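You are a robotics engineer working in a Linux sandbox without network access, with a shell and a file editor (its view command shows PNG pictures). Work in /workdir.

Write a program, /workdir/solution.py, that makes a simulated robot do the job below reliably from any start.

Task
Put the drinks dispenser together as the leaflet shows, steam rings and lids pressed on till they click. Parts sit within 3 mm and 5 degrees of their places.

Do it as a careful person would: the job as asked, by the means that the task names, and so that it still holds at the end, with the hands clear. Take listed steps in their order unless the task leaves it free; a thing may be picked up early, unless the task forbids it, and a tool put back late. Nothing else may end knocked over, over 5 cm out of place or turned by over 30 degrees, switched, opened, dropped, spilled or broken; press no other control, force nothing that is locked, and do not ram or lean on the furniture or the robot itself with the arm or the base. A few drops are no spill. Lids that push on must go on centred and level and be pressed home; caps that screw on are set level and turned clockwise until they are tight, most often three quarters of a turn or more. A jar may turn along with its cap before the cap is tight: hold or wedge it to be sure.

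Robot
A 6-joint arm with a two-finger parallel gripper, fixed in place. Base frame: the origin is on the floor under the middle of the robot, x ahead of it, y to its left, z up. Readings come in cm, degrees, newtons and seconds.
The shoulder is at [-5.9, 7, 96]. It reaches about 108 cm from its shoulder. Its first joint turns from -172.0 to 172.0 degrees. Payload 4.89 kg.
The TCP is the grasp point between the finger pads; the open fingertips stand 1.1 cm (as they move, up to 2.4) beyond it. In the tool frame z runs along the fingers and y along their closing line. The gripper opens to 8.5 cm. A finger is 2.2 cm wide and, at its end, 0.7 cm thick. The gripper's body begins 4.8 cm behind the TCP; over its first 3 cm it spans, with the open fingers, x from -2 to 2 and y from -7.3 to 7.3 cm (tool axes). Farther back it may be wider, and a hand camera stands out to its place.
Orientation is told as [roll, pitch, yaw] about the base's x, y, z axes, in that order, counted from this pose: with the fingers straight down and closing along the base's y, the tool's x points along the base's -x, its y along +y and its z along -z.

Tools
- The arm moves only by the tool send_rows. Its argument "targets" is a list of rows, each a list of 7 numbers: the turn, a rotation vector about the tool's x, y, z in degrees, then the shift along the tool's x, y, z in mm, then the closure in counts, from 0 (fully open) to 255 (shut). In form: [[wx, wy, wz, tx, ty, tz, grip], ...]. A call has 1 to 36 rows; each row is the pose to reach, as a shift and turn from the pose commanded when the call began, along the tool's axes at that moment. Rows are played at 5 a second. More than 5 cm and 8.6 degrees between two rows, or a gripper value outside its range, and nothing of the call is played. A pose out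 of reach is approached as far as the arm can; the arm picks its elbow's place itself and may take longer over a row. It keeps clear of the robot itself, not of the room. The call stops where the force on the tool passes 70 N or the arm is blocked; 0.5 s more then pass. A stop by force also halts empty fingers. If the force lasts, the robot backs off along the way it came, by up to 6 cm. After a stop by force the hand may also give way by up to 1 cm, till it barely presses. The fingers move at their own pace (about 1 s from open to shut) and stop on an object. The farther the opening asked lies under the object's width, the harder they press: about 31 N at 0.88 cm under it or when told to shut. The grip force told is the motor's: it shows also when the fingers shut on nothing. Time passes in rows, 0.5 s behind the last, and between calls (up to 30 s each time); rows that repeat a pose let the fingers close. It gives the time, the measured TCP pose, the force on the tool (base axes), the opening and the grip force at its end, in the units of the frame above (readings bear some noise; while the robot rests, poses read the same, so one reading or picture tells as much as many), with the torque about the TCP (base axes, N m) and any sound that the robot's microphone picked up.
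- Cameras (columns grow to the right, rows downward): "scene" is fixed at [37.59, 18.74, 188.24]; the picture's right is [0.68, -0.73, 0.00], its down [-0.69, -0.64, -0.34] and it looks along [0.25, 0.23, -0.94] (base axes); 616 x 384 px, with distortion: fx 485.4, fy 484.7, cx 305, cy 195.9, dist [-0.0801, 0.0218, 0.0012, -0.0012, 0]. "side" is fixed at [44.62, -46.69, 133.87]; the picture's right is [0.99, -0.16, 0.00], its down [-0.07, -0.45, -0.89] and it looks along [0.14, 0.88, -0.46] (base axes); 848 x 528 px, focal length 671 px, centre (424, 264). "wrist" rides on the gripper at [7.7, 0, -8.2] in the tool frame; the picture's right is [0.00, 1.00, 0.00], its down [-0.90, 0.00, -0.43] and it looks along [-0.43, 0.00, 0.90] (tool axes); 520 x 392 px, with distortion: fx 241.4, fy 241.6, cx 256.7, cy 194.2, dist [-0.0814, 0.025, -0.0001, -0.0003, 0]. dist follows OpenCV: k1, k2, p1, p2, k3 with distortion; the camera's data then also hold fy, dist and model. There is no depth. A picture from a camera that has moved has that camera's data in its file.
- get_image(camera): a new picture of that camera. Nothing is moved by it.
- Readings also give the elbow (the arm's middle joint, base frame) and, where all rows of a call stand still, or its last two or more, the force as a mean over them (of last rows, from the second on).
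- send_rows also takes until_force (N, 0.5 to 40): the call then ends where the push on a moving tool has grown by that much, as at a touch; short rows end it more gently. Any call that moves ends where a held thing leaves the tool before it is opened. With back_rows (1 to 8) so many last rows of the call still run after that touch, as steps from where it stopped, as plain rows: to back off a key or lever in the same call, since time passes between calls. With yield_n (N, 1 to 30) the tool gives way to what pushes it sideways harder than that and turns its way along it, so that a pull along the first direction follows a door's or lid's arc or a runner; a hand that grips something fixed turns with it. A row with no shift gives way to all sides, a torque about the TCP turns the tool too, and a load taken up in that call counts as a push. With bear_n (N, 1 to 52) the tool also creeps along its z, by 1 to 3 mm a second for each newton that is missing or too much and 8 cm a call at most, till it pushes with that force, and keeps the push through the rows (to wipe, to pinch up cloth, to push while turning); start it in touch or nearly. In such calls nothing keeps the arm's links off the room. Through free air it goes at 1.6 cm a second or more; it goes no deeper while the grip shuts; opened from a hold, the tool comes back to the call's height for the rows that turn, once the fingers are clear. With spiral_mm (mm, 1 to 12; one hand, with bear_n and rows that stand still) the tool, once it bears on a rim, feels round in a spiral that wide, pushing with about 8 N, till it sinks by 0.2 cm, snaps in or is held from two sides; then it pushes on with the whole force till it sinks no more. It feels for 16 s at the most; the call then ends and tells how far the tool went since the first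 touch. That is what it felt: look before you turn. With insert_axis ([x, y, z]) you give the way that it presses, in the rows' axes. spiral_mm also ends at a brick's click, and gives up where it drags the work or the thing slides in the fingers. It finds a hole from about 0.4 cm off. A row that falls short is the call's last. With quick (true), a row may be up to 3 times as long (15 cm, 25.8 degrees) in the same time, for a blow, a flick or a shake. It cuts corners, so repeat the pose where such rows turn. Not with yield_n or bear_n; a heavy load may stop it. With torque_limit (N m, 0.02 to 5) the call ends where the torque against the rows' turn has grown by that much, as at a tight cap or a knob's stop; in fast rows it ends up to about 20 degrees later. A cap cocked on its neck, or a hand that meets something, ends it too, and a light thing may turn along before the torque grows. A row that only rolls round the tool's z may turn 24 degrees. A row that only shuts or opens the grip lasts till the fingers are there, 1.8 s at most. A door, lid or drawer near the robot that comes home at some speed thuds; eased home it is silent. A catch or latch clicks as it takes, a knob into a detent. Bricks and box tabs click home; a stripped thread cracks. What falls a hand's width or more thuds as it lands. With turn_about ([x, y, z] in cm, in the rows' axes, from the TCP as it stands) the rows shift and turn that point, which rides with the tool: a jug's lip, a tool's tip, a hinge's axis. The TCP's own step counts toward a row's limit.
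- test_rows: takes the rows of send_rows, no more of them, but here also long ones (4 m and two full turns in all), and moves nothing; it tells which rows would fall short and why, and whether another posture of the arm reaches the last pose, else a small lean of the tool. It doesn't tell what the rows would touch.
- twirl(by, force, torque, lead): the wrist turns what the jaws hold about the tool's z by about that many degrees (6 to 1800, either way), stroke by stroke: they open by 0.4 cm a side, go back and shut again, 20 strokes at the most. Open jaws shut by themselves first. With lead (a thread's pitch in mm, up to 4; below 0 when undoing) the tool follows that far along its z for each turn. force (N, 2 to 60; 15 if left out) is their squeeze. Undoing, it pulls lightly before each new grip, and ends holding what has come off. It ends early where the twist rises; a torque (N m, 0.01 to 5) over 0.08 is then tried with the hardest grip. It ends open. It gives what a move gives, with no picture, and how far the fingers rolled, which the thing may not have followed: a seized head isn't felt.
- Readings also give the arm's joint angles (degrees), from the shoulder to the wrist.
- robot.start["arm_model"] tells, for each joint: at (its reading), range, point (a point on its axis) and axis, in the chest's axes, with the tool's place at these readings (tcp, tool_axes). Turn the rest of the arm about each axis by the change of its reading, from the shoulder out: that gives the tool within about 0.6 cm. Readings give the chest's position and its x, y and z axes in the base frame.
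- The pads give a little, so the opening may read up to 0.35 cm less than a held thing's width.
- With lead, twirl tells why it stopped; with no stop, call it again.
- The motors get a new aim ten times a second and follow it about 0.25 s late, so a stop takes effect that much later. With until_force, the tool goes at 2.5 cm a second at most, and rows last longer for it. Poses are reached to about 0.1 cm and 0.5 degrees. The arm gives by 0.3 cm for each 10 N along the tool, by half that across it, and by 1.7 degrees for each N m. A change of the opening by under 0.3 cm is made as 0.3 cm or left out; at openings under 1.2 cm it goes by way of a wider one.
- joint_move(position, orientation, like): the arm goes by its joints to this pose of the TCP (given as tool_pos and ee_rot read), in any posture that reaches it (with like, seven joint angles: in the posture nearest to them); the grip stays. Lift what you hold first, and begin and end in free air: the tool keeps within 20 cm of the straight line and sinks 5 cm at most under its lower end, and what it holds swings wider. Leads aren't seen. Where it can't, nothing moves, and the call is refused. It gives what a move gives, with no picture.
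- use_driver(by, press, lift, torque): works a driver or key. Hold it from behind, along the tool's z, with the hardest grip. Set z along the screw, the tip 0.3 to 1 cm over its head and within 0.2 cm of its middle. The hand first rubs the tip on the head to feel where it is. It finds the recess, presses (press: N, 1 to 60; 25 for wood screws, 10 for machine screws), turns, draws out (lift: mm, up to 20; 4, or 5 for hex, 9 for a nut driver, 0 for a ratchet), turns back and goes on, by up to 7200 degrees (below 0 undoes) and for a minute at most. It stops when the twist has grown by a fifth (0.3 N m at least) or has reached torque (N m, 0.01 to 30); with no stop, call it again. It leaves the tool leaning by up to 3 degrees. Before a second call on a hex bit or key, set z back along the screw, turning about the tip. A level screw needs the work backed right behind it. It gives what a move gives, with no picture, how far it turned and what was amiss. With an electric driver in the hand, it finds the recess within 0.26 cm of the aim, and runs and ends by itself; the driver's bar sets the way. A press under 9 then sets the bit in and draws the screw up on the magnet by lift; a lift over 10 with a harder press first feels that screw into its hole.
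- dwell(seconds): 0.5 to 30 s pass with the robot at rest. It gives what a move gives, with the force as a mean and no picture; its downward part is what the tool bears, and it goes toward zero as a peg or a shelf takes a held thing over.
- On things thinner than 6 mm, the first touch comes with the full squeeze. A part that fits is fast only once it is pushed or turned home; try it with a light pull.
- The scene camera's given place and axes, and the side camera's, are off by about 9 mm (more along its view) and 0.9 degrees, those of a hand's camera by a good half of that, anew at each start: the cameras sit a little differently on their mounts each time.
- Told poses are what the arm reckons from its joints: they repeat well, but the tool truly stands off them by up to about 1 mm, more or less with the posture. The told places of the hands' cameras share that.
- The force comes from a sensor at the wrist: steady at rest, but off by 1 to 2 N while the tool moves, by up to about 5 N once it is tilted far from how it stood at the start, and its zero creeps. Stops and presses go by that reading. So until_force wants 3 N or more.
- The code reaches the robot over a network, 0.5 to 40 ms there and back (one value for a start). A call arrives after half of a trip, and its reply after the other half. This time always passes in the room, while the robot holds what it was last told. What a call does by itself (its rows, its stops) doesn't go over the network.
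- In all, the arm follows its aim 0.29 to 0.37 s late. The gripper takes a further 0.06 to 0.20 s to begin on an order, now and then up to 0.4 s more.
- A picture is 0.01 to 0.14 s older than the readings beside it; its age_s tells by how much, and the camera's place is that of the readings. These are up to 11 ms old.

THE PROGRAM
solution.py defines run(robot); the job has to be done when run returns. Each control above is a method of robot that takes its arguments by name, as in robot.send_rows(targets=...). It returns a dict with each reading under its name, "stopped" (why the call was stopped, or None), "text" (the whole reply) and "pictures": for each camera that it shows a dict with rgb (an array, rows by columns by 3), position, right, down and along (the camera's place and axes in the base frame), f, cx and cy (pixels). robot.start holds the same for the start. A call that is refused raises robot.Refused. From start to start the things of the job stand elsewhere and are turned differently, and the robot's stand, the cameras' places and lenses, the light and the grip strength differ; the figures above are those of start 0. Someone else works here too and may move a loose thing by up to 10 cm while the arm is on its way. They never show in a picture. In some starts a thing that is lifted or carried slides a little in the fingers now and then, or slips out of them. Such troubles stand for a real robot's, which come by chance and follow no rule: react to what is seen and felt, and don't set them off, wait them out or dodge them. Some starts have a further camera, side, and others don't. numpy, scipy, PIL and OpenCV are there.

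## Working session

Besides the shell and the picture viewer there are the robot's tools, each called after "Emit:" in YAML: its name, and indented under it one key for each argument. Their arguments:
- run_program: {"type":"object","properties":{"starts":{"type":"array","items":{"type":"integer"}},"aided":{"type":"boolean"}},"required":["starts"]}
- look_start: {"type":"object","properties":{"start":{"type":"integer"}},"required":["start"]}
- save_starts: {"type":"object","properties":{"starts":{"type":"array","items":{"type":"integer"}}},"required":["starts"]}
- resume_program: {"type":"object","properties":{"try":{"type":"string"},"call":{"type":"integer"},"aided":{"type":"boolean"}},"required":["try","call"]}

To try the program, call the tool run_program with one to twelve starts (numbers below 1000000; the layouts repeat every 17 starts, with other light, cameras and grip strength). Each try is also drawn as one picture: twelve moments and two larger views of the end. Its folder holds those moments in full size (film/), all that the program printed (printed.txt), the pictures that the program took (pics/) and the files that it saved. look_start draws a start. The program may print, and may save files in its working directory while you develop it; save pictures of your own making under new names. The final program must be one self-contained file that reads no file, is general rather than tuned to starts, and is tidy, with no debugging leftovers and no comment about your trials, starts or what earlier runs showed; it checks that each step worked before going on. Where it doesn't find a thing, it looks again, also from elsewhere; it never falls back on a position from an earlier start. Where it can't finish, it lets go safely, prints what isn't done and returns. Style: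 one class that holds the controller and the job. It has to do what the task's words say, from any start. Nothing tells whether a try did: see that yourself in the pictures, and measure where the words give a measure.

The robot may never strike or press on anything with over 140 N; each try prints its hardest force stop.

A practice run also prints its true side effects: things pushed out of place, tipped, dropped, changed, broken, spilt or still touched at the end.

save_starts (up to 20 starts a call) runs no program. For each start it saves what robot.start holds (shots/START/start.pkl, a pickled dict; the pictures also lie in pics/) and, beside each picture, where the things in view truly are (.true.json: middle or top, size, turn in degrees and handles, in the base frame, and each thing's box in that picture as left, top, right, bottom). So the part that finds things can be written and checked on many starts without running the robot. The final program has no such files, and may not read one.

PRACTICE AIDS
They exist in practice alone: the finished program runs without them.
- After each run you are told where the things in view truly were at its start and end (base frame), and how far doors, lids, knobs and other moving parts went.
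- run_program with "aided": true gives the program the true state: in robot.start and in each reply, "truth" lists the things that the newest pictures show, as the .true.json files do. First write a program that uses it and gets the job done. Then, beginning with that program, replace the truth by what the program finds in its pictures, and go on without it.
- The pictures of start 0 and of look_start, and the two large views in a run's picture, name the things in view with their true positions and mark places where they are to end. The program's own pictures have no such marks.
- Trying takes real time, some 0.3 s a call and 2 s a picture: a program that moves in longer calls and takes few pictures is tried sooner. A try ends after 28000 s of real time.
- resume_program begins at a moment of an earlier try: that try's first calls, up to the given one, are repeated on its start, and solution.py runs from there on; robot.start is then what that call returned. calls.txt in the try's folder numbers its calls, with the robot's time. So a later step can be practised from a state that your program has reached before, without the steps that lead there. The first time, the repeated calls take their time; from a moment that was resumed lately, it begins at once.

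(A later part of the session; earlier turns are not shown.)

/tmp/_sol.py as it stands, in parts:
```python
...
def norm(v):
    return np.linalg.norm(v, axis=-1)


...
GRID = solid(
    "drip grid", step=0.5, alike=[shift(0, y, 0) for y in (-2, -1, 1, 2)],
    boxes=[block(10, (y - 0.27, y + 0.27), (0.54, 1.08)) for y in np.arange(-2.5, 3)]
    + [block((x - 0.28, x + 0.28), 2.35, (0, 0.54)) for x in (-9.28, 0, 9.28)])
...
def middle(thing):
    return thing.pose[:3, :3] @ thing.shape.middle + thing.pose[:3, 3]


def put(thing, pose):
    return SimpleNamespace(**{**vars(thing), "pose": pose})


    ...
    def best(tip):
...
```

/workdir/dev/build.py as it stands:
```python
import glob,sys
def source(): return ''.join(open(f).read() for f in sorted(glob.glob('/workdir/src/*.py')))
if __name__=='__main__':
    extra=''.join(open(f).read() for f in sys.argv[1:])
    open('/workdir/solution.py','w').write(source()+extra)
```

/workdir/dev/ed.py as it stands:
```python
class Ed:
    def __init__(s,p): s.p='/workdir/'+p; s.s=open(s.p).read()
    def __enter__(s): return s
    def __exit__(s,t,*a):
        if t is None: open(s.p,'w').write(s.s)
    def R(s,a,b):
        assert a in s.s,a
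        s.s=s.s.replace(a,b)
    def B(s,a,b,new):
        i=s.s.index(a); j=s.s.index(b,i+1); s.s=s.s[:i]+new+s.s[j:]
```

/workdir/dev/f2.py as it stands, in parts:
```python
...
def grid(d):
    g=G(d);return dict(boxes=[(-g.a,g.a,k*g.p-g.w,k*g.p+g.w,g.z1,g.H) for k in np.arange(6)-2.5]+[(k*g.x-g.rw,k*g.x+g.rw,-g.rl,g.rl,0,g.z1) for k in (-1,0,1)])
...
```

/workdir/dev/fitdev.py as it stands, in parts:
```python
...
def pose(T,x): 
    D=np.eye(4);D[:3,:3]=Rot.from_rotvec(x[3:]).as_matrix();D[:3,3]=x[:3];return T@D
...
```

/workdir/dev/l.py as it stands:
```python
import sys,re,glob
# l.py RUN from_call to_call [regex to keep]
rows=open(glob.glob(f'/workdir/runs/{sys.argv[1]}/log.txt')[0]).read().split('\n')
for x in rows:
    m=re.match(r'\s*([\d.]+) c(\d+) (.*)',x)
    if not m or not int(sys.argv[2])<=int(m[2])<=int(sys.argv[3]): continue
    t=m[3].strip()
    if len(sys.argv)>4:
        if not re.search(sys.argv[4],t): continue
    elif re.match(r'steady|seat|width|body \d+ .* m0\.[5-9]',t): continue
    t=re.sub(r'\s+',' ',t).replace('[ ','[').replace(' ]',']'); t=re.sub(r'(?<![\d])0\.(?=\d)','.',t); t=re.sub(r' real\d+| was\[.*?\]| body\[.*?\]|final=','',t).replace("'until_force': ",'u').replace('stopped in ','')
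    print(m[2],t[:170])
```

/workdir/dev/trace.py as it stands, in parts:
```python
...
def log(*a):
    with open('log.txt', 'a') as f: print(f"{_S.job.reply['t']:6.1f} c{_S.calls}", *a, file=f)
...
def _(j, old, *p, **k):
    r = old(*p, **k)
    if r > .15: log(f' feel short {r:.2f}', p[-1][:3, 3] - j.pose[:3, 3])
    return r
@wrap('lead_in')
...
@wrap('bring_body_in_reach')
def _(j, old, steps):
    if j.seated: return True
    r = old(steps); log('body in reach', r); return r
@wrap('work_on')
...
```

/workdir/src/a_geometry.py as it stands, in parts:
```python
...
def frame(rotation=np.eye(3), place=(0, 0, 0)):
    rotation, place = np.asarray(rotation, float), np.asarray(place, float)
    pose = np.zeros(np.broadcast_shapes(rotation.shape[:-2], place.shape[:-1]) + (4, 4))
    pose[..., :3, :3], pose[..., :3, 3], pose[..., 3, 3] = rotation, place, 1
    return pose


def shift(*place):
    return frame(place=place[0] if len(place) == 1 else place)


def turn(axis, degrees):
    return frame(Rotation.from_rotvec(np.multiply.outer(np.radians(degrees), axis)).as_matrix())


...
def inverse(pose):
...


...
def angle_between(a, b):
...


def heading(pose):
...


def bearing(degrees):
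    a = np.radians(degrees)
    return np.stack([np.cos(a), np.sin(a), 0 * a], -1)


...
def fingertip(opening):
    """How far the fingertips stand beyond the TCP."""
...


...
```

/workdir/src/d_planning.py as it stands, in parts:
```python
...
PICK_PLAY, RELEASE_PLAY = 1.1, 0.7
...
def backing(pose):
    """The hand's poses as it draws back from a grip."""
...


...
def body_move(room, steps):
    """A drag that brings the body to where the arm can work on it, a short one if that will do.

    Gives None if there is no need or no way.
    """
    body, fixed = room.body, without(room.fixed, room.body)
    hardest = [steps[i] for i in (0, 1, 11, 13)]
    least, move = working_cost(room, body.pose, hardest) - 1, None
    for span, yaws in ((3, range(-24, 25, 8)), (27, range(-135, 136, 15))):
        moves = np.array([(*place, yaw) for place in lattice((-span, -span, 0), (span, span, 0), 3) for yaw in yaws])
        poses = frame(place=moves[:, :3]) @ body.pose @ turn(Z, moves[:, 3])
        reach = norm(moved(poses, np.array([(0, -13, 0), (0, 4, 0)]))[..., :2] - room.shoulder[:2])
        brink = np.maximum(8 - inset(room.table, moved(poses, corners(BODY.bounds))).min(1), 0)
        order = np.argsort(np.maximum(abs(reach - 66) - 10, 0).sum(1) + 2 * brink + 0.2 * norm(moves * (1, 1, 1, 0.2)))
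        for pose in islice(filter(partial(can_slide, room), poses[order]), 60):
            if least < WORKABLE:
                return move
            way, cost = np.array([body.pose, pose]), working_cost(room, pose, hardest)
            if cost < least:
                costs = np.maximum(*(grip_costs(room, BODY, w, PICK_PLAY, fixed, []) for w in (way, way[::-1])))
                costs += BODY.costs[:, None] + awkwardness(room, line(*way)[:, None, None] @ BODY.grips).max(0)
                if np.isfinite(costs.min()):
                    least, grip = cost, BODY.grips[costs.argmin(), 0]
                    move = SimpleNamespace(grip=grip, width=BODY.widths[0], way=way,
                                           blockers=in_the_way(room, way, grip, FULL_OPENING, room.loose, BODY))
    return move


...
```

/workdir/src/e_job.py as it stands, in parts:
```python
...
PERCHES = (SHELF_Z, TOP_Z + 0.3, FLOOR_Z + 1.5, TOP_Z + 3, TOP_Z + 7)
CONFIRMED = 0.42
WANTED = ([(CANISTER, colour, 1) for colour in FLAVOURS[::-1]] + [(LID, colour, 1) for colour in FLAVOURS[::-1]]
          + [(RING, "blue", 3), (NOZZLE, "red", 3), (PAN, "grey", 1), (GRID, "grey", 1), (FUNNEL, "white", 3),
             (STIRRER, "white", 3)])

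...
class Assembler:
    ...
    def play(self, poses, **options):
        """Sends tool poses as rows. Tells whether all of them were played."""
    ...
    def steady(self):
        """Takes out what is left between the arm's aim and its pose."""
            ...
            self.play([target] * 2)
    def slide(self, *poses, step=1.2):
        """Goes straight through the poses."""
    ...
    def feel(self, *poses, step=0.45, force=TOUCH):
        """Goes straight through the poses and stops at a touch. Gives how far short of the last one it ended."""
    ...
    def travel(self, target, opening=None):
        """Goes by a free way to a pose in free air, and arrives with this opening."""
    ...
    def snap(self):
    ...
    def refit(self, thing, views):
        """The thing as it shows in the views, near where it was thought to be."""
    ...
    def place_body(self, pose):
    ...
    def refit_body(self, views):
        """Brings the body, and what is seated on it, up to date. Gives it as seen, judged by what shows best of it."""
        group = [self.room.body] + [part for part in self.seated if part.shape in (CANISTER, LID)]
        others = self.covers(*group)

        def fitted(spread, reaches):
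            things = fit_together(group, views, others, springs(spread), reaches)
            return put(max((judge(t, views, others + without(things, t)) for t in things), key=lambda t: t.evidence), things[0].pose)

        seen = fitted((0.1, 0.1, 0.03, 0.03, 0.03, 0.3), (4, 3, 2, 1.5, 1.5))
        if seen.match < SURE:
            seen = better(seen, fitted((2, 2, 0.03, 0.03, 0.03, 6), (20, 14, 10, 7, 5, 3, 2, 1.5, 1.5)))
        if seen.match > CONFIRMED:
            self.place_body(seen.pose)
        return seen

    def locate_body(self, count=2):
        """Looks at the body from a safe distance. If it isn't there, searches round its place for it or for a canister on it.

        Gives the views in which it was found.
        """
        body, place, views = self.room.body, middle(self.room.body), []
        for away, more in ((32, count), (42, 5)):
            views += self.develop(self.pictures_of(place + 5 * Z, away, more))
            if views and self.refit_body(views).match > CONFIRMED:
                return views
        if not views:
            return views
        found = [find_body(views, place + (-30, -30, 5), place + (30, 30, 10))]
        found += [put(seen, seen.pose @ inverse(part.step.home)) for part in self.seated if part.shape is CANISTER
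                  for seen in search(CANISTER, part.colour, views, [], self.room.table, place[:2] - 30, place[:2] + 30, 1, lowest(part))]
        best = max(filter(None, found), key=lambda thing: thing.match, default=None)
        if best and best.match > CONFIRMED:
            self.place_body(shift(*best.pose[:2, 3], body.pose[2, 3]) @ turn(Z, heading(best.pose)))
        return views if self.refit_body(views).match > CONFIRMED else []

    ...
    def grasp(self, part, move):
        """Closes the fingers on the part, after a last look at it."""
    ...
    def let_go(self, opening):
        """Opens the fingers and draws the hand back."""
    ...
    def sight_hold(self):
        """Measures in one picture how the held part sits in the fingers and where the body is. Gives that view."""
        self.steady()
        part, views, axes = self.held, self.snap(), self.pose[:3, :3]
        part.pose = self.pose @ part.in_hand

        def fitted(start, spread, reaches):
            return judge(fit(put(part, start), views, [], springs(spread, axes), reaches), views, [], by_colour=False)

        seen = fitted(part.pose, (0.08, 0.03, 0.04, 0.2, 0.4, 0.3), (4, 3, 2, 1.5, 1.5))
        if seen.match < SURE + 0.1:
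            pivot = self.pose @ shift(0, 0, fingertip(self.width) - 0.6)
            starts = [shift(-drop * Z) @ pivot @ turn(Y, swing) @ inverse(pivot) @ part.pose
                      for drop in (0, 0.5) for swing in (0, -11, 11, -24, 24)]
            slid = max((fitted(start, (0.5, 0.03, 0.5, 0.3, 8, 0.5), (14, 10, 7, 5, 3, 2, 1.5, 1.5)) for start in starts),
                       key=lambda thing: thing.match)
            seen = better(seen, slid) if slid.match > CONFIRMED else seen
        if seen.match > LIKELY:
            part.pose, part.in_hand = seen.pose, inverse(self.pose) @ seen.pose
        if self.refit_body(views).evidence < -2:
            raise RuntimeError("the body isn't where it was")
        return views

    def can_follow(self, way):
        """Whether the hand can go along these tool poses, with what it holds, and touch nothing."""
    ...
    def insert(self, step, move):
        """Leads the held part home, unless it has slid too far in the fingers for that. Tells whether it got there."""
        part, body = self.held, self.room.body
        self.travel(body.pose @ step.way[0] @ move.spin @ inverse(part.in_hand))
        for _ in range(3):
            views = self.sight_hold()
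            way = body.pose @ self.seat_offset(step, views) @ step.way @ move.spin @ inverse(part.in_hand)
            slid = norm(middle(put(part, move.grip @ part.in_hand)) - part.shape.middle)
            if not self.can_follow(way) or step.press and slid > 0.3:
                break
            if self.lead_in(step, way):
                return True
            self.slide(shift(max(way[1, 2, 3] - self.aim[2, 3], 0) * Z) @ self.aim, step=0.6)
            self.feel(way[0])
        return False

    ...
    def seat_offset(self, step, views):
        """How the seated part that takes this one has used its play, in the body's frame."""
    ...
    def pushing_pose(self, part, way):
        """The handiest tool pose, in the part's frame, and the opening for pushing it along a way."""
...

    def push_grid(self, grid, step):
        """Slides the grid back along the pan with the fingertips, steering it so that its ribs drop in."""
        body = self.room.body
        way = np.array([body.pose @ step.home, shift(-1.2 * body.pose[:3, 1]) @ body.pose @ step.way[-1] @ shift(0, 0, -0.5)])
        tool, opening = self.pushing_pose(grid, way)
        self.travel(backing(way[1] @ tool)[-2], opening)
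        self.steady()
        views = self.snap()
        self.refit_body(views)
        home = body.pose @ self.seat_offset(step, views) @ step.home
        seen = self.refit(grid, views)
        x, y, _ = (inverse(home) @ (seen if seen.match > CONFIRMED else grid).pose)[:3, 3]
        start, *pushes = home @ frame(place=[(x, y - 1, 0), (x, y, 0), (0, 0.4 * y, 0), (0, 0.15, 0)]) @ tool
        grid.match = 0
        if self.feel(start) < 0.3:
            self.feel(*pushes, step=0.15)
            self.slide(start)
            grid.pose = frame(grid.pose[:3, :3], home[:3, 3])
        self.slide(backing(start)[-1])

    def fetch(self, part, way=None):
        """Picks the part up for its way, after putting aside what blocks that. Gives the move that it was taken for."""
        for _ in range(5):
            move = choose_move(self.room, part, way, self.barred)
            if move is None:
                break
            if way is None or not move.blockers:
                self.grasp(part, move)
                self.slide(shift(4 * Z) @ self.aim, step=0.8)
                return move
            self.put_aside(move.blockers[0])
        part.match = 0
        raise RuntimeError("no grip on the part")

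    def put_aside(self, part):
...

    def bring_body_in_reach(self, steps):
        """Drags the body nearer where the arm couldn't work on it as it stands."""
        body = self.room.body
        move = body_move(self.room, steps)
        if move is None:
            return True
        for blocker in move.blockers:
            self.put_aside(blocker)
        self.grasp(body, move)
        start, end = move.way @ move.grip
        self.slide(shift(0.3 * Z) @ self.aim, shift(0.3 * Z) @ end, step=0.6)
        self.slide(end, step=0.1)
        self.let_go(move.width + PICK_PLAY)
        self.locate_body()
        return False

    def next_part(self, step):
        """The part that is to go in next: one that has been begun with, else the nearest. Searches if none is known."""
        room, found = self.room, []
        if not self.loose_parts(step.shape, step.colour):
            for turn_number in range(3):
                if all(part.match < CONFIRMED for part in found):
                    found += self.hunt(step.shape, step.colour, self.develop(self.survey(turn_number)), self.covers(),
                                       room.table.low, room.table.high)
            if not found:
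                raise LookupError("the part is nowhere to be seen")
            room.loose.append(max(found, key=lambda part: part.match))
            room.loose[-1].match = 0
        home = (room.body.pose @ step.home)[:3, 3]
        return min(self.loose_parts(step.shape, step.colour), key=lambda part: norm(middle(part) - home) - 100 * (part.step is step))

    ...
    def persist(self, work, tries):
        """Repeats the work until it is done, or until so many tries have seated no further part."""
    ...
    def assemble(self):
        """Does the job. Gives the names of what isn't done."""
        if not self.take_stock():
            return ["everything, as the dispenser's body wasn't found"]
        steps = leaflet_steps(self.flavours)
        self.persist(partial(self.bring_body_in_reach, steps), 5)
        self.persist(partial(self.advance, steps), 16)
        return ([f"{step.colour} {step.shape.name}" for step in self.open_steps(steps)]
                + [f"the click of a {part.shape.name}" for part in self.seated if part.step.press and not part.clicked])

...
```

```bash
cd /workdir/dev; cat > x2.py <<'EOF'
from ed import Ed
with Ed('src/e_job.py') as e:
    e.B('    def push_grid(','    def fetch(','''    def push_grid(self, grid, step):
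        """Slides the grid back along the pan with the fingertips, steering it so that its ribs drop in.

        Then feels its height, and works it to and fro where it stands proud.
        """
        body = self.room.body
        way = np.array([body.pose @ step.home, shift(-1.2 * body.pose[:3, 1]) @ body.pose @ step.way[-1] @ shift(0, 0, -0.5)])
        tool, opening = self.pushing_pose(grid, way)
        self.travel(backing(way[1] @ tool)[-2], opening)
        self.steady()
        views = self.snap()
        self.refit_body(views)
        home = body.pose @ self.seat_offset(step, views) @ step.home
        seen = self.refit(grid, views)
        x, y, _ = (inverse(home) @ (seen if seen.match > CONFIRMED else grid).pose)[:3, 3]
        start, *pushes, above, down = home @ frame(place=[(x, y - 1, 0), (x, y, 0), (0, 0.4 * y, 0.15), (0, 0.35, 0.3),
                                                          (0, 0.1, 1), (0, 0.4, 1), (0, 0.4, -0.4)]) @ tool
        grid.match = 0
        if self.feel(start) < 0.3:
            if self.feel(*pushes[:-1], step=0.15) < 0.6:
                self.slide(pushes[-1], above, step=0.3)
                self.feel(down, step=0.1)
                if (inverse(self.pose) @ home @ shift(0, -2.8, 0.92))[2, 3] - fingertip(opening) > PROUD:
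                    self.play(frame(place=np.array(RUBS) @ home[:3, :3].T) @ self.aim, bear_n=4,
                              insert_axis=(-Z @ self.aim[:3, :3]).tolist())
                self.slide(above, step=0.3)
                start = above
            else:
                self.slide(start)
            grid.pose = frame(grid.pose[:3, :3], home[:3, 3])
        self.slide(backing(start)[-1])

''')
    e.R('CONFIRMED = 0.42\n','''CONFIRMED = 0.42
PROUD = 0.2
RUBS = [(x, 0, 0) for x in (0, 0, 0.15, 0.3, 0.3, 0.15, 0, -0.15, -0.3, -0.3, -0.15, 0)]
''')
    e.B('    def bring_body_in_reach(','    def next_part(','''    def bring_body_in_reach(self, steps, lift):
        """Moves the body, just clear of the table or on it, where the arm couldn't work on it as it stands."""
        body = self.room.body
        move = body_move(self.room, steps)
        if move is None:
            return True
        for blocker in move.blockers:
            self.put_aside(blocker)
        self.grasp(body, move)
        start, end = np.array([body.pose, move.way[-1]]) @ move.grip
        self.slide(shift(lift * Z) @ start, step=0.2)
        self.slide(shift(lift * Z) @ end, step=0.5)
        self.slide(end, step=0.15)
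        self.let_go(move.width + PICK_PLAY)
        self.locate_body()
        return False

''')
    e.R('''        self.persist(partial(self.bring_body_in_reach, steps), 5)
''','''        for lift in (1.1, 0):
            self.persist(partial(self.bring_body_in_reach, steps, lift), 4)
''')
    e.R('''        body, place, views = self.room.body, middle(self.room.body), []
''','''        body, place, views = self.room.body, middle(self.room.body), []
        self.place_body(stood(body.pose, self.room.table.level))
''')
    e.R('''self.place_body(shift(*best.pose[:2, 3], body.pose[2, 3]) @ turn(Z, heading(best.pose)))''','''self.place_body(stood(best.pose, self.room.table.level))''')
with Ed('src/a_geometry.py') as e:
    e.R('def bearing(','''def stood(pose, level):
    """The pose, set upright at this height."""
    return shift(*pose[:2, 3], level) @ turn(Z, heading(pose))


def bearing(''')
with Ed('src/d_planning.py') as e:
    e.R('"""A drag that brings','"""A move that brings')
with Ed('dev/trace.py') as e:
    e.R('''def _(j, old, steps):
    if j.seated: return True
    r = old(steps)''','''def _(j, old, steps, lift):
    if j.seated: return True
    r = old(steps, lift)''')
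    e.R('''    r = old(*p, **k)
    if r > .15''','''    r = old(*p, **k)
    if k.get('step') == .1: g = next(t for t in j.room.loose if t.shape is GRID); log(' PROUD', round((inverse(j.pose) @ j.room.body.pose @ g.step.home @ shift(0, -2.8, 0.92))[2, 3] - fingertip(7), 2), f'lean{angle_between(j.pose[:3, 2], -Z):.0f}')
    if r > .15''')
EOF
python x2.py; cd ..; echo '{"stop":2,"errors":12,"keep":1,"verbose":0}' > dev/cfg.json; python dev/build.py dev/trace.py; python dev/l.py 024_start8 0 999 | awk '/step 13/{f=1} f' | grep -B8 -A3 "didn't go in" | cut -c1-170
```

```text
377 > {u5} row 5: touch [-.7 .5 .3]
377 feel short 1.19 [-.04 -.03 -1.19]
377 lead_in False tool-way [.01 .04 2.34]
381 body 1 [0. -.01 .01 -0.] m.48 e2.9
381 hold canister m.16 w7.21 [0. 0. 0.] [0. 0. 0.] true[.04 -.04 -2.29] #51
382 > {u5} row 5: touch [-.7 .4 .2]
382 feel short 1.19 [.01 -.04 -1.19]
382 lead_in False tool-way [-.03 .02 2.34]
384 !! the part didn't go in
388 body 2 [-.01 -.02 -0. -.11] m.32 e1.9
398 body 7 [0. -.03 -0. -.03] m.39 e7.3
398 body 7 [0. -.03 -0. -.03] m.39 e7.3
--
486 lead_in True tool-way [-0. -.02 -.11]
489 refit stirrer v1 m.56 e3.4 g.71 tilt0 [.05 -.06 -.01] true[-.06 .01 .13] #67
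489 home? True [.1 -.03 -.01 -.2 -.05 -.3]
489 == step 17 lid
489 grasp lid orange True cost.4 w1.0 lean0 phi0 st47
493 refit lid v1 m.74 e5.4 g.74 flat [.02 .07 -0.] #68
500 body 1 [.01 -.02 -.02 .03] m.46 e2.9
500 hold lid m.73 w1.0 [-.03 -.01 .43] [.01 .06 -.03] #69
500 !! the part didn't go in
504 body 2 [-.01 .02 0. -.01] m.41 e4.7
514 body 7 [-.01 .01 .01 .07] m.43 e9.5
517 > {u5} row 7: touch [-1. .9 .2]
```

```bash
cd /workdir/dev; cat > x2.py <<'EOF'
from ed import Ed
with Ed('src/e_job.py') as e:
    e.R('for drop in (0, 0.5) for swing','for drop in (0, 0.5, 1.3, 2.2) for swing')
    e.R('''            slid = norm(middle(put(part, move.grip @ part.in_hand)) - part.shape.middle)
            if not self.can_follow(way) or step.press and slid > 0.3:''','''            deeper = middle(put(part, move.grip @ part.in_hand))[2] - part.shape.middle[2]
            if not self.can_follow(way) or step.press and deeper > 0.3:''')
    e.R('unless it has slid too far in the fingers for that','unless it has slid too far into the fingers for that')
    e.R('''        if seen.match > CONFIRMED:
            self.place_body(seen.pose)
''','''        seen.found = seen.match > CONFIRMED or seen.evidence > 4
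        if seen.found:
            self.place_body(seen.pose)
''')
    e.R('self.refit_body(views).match > CONFIRMED','self.refit_body(views).found')
EOF
python x2.py; cd ..; python dev/build.py dev/trace.py
```

```text
(no output)
```

Emit:
run_program:
  starts: [12,15,22,20,29,32]
  aided: true

```text
start 12: the program ran to its end; ended at 237 s after 111 calls; force stops 0; side effects: none; picture: runs/026_start12/film.png
truly, at the start (base frame, cm): drinks dispenser body middle [56.0, 46.2, 81.9], turned -46.0 degrees; drip pan middle [80.5, 28.8, 75.7], turned -44.0 degrees; drip grid middle [72.5, 21.8, 75.5], turned -44.0 degrees; red nozzle middle [69.1, 34.2, 76.6], turned -44.0 degrees; mixing funnel middle [61.3, 23.1, 76.7], turned -44.0 degrees; orange canister middle [44.5, 65.6, 78.3], turned -44.0 degrees; powder stirrer middle [17.6, 77.4, 76.8], turned 130.0 degrees; red nozzle middle [74.3, 11.8, 76.6], turned 8.0 degrees; mixing funnel middle [89.8, 15.8, 75.7], turned 9.0 degrees; cocoa canister middle [38.1, 72.0, 78.3], turned -44.0 degrees; powder stirrer middle [30.2, 64.0, 77.8], turned -44.0 degrees; red nozzle middle [88.0, 12.5, 75.2], turned 19.0 degrees; mixing funnel middle [74.8, 0.8, 75.7], turned 137.0 degrees; tea canister middle [31.6, 78.3, 78.3], turned -44.0 degrees; powder stirrer middle [36.6, 57.7, 77.8], turned -44.0 degrees; steam ring middle [56.6, 18.2, 75.7], turned -44.0 degrees
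truly, at the end (base frame, cm): drinks dispenser body middle [56.0, 46.2, 81.9], turned -46.0 degrees; drip pan middle [50.7, 41.2, 75.9], turned -46.0 degrees; drip grid middle [52.4, 42.7, 76.5], turned -46.0 degrees; red nozzle middle [69.1, 34.2, 76.6], turned -44.0 degrees; mixing funnel middle [61.3, 23.1, 76.7], turned -44.0 degrees; orange canister middle [44.5, 65.6, 78.3], turned -44.0 degrees; powder stirrer middle [17.6, 77.4, 76.8], turned 130.0 degrees; red nozzle middle [74.3, 11.8, 76.6], turned 8.0 degrees; mixing funnel middle [89.8, 15.8, 75.7], turned 9.0 degrees; cocoa canister middle [38.1, 72.0, 78.3], turned -44.0 degrees; powder stirrer middle [30.2, 64.0, 77.8], turned -44.0 degrees; red nozzle middle [88.0, 12.5, 75.2], turned 19.0 degrees; mixing funnel middle [74.8, 0.8, 75.7], turned 137.0 degrees; tea canister middle [31.6, 78.3, 78.3], turned -44.0 degrees; powder stirrer middle [36.6, 57.7, 77.8], turned -44.0 degrees; steam ring middle [56.6, 18.2, 75.7], turned -44.0 degrees
ABORT
t237 real301 cpu47 rss243

start 15: the program ran to its end; ended at 368 s after 169 calls; force stops 0; side effects: none; picture: runs/026_start15/film.png
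truly, at the start (base frame, cm): drinks dispenser body middle [69.6, 61.1, 81.9], turned 153.0 degrees; drip pan middle [92.5, 40.9, 75.7], turned -45.0 degrees; drip grid middle [84.3, 34.1, 75.5], turned -45.0 degrees; red nozzle middle [81.2, 46.5, 76.6], turned -45.0 degrees; mixing funnel middle [73.1, 35.6, 76.7], turned -45.0 degrees; orange canister middle [55.2, 75.7, 78.3], turned -45.0 degrees; powder stirrer middle [30.5, 87.3, 76.8], turned -12.0 degrees; red nozzle middle [84.9, 42.8, 76.6], turned -45.0 degrees; mixing funnel middle [79.5, 29.3, 76.7], turned -45.0 degrees; cocoa canister middle [48.8, 82.0, 78.3], turned -45.0 degrees; powder stirrer middle [40.9, 74.1, 77.8], turned -45.0 degrees; red nozzle middle [100.5, 28.1, 75.6], turned 141.0 degrees; mixing funnel middle [94.7, 21.8, 75.7], turned 87.0 degrees; tea canister middle [42.4, 88.4, 78.3], turned -45.0 degrees; powder stirrer middle [36.8, 59.3, 77.8], turned -121.0 degrees; steam ring middle [68.3, 30.8, 75.7], turned -45.0 degrees
truly, at the end (base frame, cm): drinks dispenser body middle [63.4, 55.2, 81.9], turned -117.0 degrees; drip pan middle [57.0, 58.5, 75.9], turned -117.0 degrees; drip grid middle [59.0, 57.5, 76.5], turned -117.0 degrees; red nozzle middle [81.2, 46.5, 76.6], turned -45.0 degrees; mixing funnel middle [73.1, 35.6, 76.7], turned -45.0 degrees; orange canister middle [55.2, 75.7, 78.3], turned -45.0 degrees; powder stirrer middle [30.5, 87.3, 76.8], turned -12.0 degrees; red nozzle middle [84.9, 42.8, 76.6], turned -45.0 degrees; mixing funnel middle [79.5, 29.3, 76.7], turned -45.0 degrees; cocoa canister middle [48.8, 82.0, 78.3], turned -45.0 degrees; powder stirrer middle [40.9, 74.1, 77.8], turned -45.0 degrees; red nozzle middle [100.5, 28.1, 75.6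], turned 141.0 degrees; mixing funnel middle [94.7, 21.8, 75.7], turned 87.0 degrees; tea canister middle [42.4, 88.4, 78.3], turned -45.0 degrees; powder stirrer middle [36.8, 59.3, 77.8], turned -121.0 degrees; steam ring middle [68.3, 30.8, 75.7], turned -45.0 degrees
ABORT
t368 real439 cpu43 rss247

start 22: the program ran to its end; ended at 279 s after 135 calls; force stops 0; side effects: none; picture: runs/026_start22/film.png
truly, at the start (base frame, cm): drinks dispenser body middle [57.2, 41.6, 81.9], turned 139.0 degrees; drip pan middle [81.9, 23.2, 75.7], turned -45.0 degrees; drip grid middle [73.7, 16.4, 75.5], turned -45.0 degrees; red nozzle middle [70.6, 28.8, 76.6], turned -45.0 degrees; mixing funnel middle [62.5, 18.0, 76.7], turned -45.0 degrees; orange canister middle [45.0, 58.1, 78.3], turned -45.0 degrees; powder stirrer middle [24.8, 74.6, 76.8], turned -149.0 degrees; red nozzle middle [83.4, 3.9, 75.6], turned -60.0 degrees; mixing funnel middle [68.9, 11.6, 76.7], turned -45.0 degrees; cocoa canister middle [38.7, 64.5, 78.3], turned -45.0 degrees; powder stirrer middle [30.7, 56.6, 77.8], turned -45.0 degrees; red nozzle middle [89.9, 6.5, 75.2], turned 23.0 degrees; mixing funnel middle [75.2, 5.2, 76.7], turned -45.0 degrees; tea canister middle [32.3, 70.9, 78.3], turned -45.0 degrees; powder stirrer middle [37.1, 50.2, 77.8], turned -45.0 degrees; steam ring middle [75.0, -6.1, 74.7], turned 70.0 degrees
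truly, at the end (base frame, cm): drinks dispenser body middle [54.4, 38.7, 81.9], turned 139.0 degrees; drip pan middle [59.1, 44.1, 75.9], turned 139.0 degrees; drip grid middle [57.6, 42.4, 76.5], turned 139.0 degrees; red nozzle middle [70.6, 28.8, 76.6], turned -45.0 degrees; mixing funnel middle [62.5, 18.0, 76.7], turned -45.0 degrees; orange canister middle [45.0, 58.1, 78.3], turned -45.0 degrees; powder stirrer middle [24.8, 74.6, 76.8], turned -149.0 degrees; red nozzle middle [83.4, 3.9, 75.6], turned -60.0 degrees; mixing funnel middle [68.9, 11.6, 76.7], turned -45.0 degrees; cocoa canister middle [38.7, 64.5, 78.3], turned -45.0 degrees; powder stirrer middle [30.7, 56.6, 77.8], turned -45.0 degrees; red nozzle middle [89.9, 6.5, 75.2], turned 23.0 degrees; mixing funnel middle [75.2, 5.2, 76.7], turned -45.0 degrees; tea canister middle [32.3, 70.9, 78.3], turned -45.0 degrees; powder stirrer middle [37.1, 50.2, 77.8], turned -45.0 degrees; steam ring middle [75.0, -6.1, 74.7], turned 70.0 degrees
ABORT
t279 real336 cpu40 rss247

start 20: the program ran to its end; ended at 333 s after 151 calls; force stops 0; side effects: none; picture: runs/026_start20/film.png
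truly, at the start (base frame, cm): drinks dispenser body middle [56.3, 42.5, 81.9], turned -131.0 degrees; drip pan middle [81.9, 30.3, 75.7], turned -45.0 degrees; drip grid middle [73.7, 23.5, 75.5], turned -45.0 degrees; red nozzle middle [70.7, 38.6, 76.6], turned -36.0 degrees; mixing funnel middle [62.5, 25.0, 76.7], turned -45.0 degrees; orange canister middle [50.4, 65.5, 78.3], turned 80.0 degrees; powder stirrer middle [27.1, 78.1, 77.8], turned -141.0 degrees; red nozzle middle [74.2, 32.2, 76.6], turned -45.0 degrees; mixing funnel middle [89.4, 16.6, 76.2], turned 121.0 degrees; cocoa canister middle [37.9, 70.2, 78.3], turned -48.0 degrees; powder stirrer middle [29.5, 62.7, 77.8], turned -48.0 degrees; red nozzle middle [84.0, 22.5, 76.6], turned -45.0 degrees; mixing funnel middle [80.9, 6.8, 75.7], turned -83.0 degrees; tea canister middle [38.6, 85.4, 77.3], turned -135.0 degrees; powder stirrer middle [41.0, 56.2, 77.8], turned 121.0 degrees; steam ring middle [57.7, 20.2, 75.7], turned -45.0 degrees
truly, at the end (base frame, cm): drinks dispenser body middle [56.1, 45.6, 81.9], turned -115.0 degrees; drip pan middle [49.6, 48.6, 75.9], turned -115.0 degrees; drip grid middle [51.6, 47.7, 76.5], turned 65.0 degrees; red nozzle middle [70.7, 38.6, 76.6], turned -36.0 degrees; mixing funnel middle [62.5, 25.0, 76.7], turned -45.0 degrees; orange canister middle [50.4, 65.5, 78.3], turned 80.0 degrees; powder stirrer middle [27.1, 78.1, 77.8], turned -141.0 degrees; red nozzle middle [74.2, 32.2, 76.6], turned -45.0 degrees; mixing funnel middle [89.4, 16.6, 76.2], turned 121.0 degrees; cocoa canister middle [37.9, 70.2, 78.3], turned -48.0 degrees; powder stirrer middle [29.5, 62.7, 77.8], turned -48.0 degrees; red nozzle middle [84.0, 22.5, 76.6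], turned -45.0 degrees; mixing funnel middle [80.9, 6.8, 75.7], turned -83.0 degrees; tea canister middle [38.6, 85.4, 77.3], turned -135.0 degrees; powder stirrer middle [6.3, 76.2, 76.8], turned 150.0 degrees; steam ring middle [57.7, 20.2, 75.7], turned -45.0 degrees
ABORT
t333 real403 cpu43 rss244

start 29: the program ran to its end; ended at 237 s after 110 calls; force stops 0; side effects: none; picture: runs/026_start29/film.png
truly, at the start (base frame, cm): drinks dispenser body middle [56.0, 46.2, 81.9], turned -46.0 degrees; drip pan middle [80.5, 28.8, 75.7], turned -44.0 degrees; drip grid middle [72.5, 21.8, 75.5], turned -44.0 degrees; red nozzle middle [69.1, 34.2, 76.6], turned -44.0 degrees; mixing funnel middle [61.3, 23.1, 76.7], turned -44.0 degrees; orange canister middle [44.5, 65.6, 78.3], turned -44.0 degrees; powder stirrer middle [17.6, 77.4, 76.8], turned 130.0 degrees; red nozzle middle [74.3, 11.8, 76.6], turned 8.0 degrees; mixing funnel middle [89.8, 15.8, 75.7], turned 9.0 degrees; cocoa canister middle [38.1, 72.0, 78.3], turned -44.0 degrees; powder stirrer middle [30.2, 64.0, 77.8], turned -44.0 degrees; red nozzle middle [88.0, 12.5, 75.2], turned 19.0 degrees; mixing funnel middle [74.8, 0.8, 75.7], turned 137.0 degrees; tea canister middle [31.6, 78.3, 78.3], turned -44.0 degrees; powder stirrer middle [36.6, 57.7, 77.8], turned -44.0 degrees; steam ring middle [56.6, 18.2, 75.7], turned -44.0 degrees
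truly, at the end (base frame, cm): drinks dispenser body middle [56.0, 46.2, 81.9], turned -46.0 degrees; drip pan middle [50.7, 41.0, 75.9], turned -46.0 degrees; drip grid middle [52.3, 42.6, 76.5], turned -46.0 degrees; red nozzle middle [69.1, 34.2, 76.6], turned -44.0 degrees; mixing funnel middle [61.3, 23.1, 76.7], turned -44.0 degrees; orange canister middle [44.5, 65.6, 78.3], turned -44.0 degrees; powder stirrer middle [17.6, 77.4, 76.8], turned 130.0 degrees; red nozzle middle [74.3, 11.8, 76.6], turned 8.0 degrees; mixing funnel middle [89.8, 15.8, 75.7], turned 9.0 degrees; cocoa canister middle [38.1, 72.0, 78.3], turned -44.0 degrees; powder stirrer middle [30.2, 64.0, 77.8], turned -44.0 degrees; red nozzle middle [88.0, 12.5, 75.2], turned 19.0 degrees; mixing funnel middle [74.8, 0.8, 75.7], turned 137.0 degrees; tea canister middle [31.6, 78.3, 78.3], turned -44.0 degrees; powder stirrer middle [36.6, 57.7, 77.8], turned -44.0 degrees; steam ring middle [56.6, 18.2, 75.7], turned -44.0 degrees
ABORT
t237 real329 cpu43 rss244

start 32: the program ran to its end; ended at 375 s after 169 calls; force stops 0; side effects: none; picture: runs/026_start32/film.png
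truly, at the start (base frame, cm): drinks dispenser body middle [69.6, 61.1, 81.9], turned 153.0 degrees; drip pan middle [92.5, 40.9, 75.7], turned -45.0 degrees; drip grid middle [84.3, 34.1, 75.5], turned -45.0 degrees; red nozzle middle [81.2, 46.5, 76.6], turned -45.0 degrees; mixing funnel middle [73.1, 35.6, 76.7], turned -45.0 degrees; orange canister middle [55.2, 75.7, 78.3], turned -45.0 degrees; powder stirrer middle [30.5, 87.3, 76.8], turned -12.0 degrees; red nozzle middle [84.9, 42.8, 76.6], turned -45.0 degrees; mixing funnel middle [79.5, 29.3, 76.7], turned -45.0 degrees; cocoa canister middle [48.8, 82.0, 78.3], turned -45.0 degrees; powder stirrer middle [40.9, 74.1, 77.8], turned -45.0 degrees; red nozzle middle [100.5, 28.1, 75.6], turned 141.0 degrees; mixing funnel middle [94.7, 21.8, 75.7], turned 87.0 degrees; tea canister middle [42.4, 88.4, 78.3], turned -45.0 degrees; powder stirrer middle [36.8, 59.3, 77.8], turned -121.0 degrees; steam ring middle [68.3, 30.8, 75.7], turned -45.0 degrees
truly, at the end (base frame, cm): drinks dispenser body middle [63.6, 55.1, 81.9], turned -117.0 degrees; drip pan middle [57.2, 58.4, 75.9], turned -117.0 degrees; drip grid middle [59.3, 57.4, 76.5], turned -118.0 degrees; red nozzle middle [81.2, 46.5, 76.6], turned -45.0 degrees; mixing funnel middle [73.1, 35.6, 76.7], turned -45.0 degrees; orange canister middle [55.2, 75.7, 78.3], turned -45.0 degrees; powder stirrer middle [30.5, 87.3, 76.8], turned -12.0 degrees; red nozzle middle [84.9, 42.8, 76.6], turned -45.0 degrees; mixing funnel middle [79.5, 29.3, 76.7], turned -45.0 degrees; cocoa canister middle [48.8, 82.0, 78.3], turned -45.0 degrees; powder stirrer middle [40.9, 74.1, 77.8], turned -45.0 degrees; red nozzle middle [100.5, 28.1, 75.6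], turned 141.0 degrees; mixing funnel middle [94.7, 21.8, 75.7], turned 87.0 degrees; tea canister middle [42.4, 88.4, 78.3], turned -45.0 degrees; powder stirrer middle [36.8, 59.3, 77.8], turned -121.0 degrees; steam ring middle [68.3, 30.8, 75.7], turned -45.0 degrees
ABORT
t375 real462 cpu48 rss245
```

```bash
cd /workdir; grep -h PROUD runs/026_*/log.txt; cat dev/cfg.json; wc -l src/*.py; ls runs | tail -8
```

```text
 233.5 c108  PROUD 0.06 lean12
 350.3 c159  PROUD 0.03 lean12
 314.8 c141  PROUD 0.02 lean12
 262.6 c125  PROUD 0.02 lean12
 233.5 c107  PROUD 0.06 lean12
 356.6 c159  PROUD 0.04 lean12
{"stop":2,"errors":12,"keep":1,"verbose":0}
  174 src/a_geometry.py
  178 src/b_shapes.py
  498 src/c_vision.py
  355 src/d_planning.py
  700 src/e_job.py
 1905 total
024_start8
025_start15
026_start12
026_start15
026_start20
026_start22
026_start29
026_start32
```

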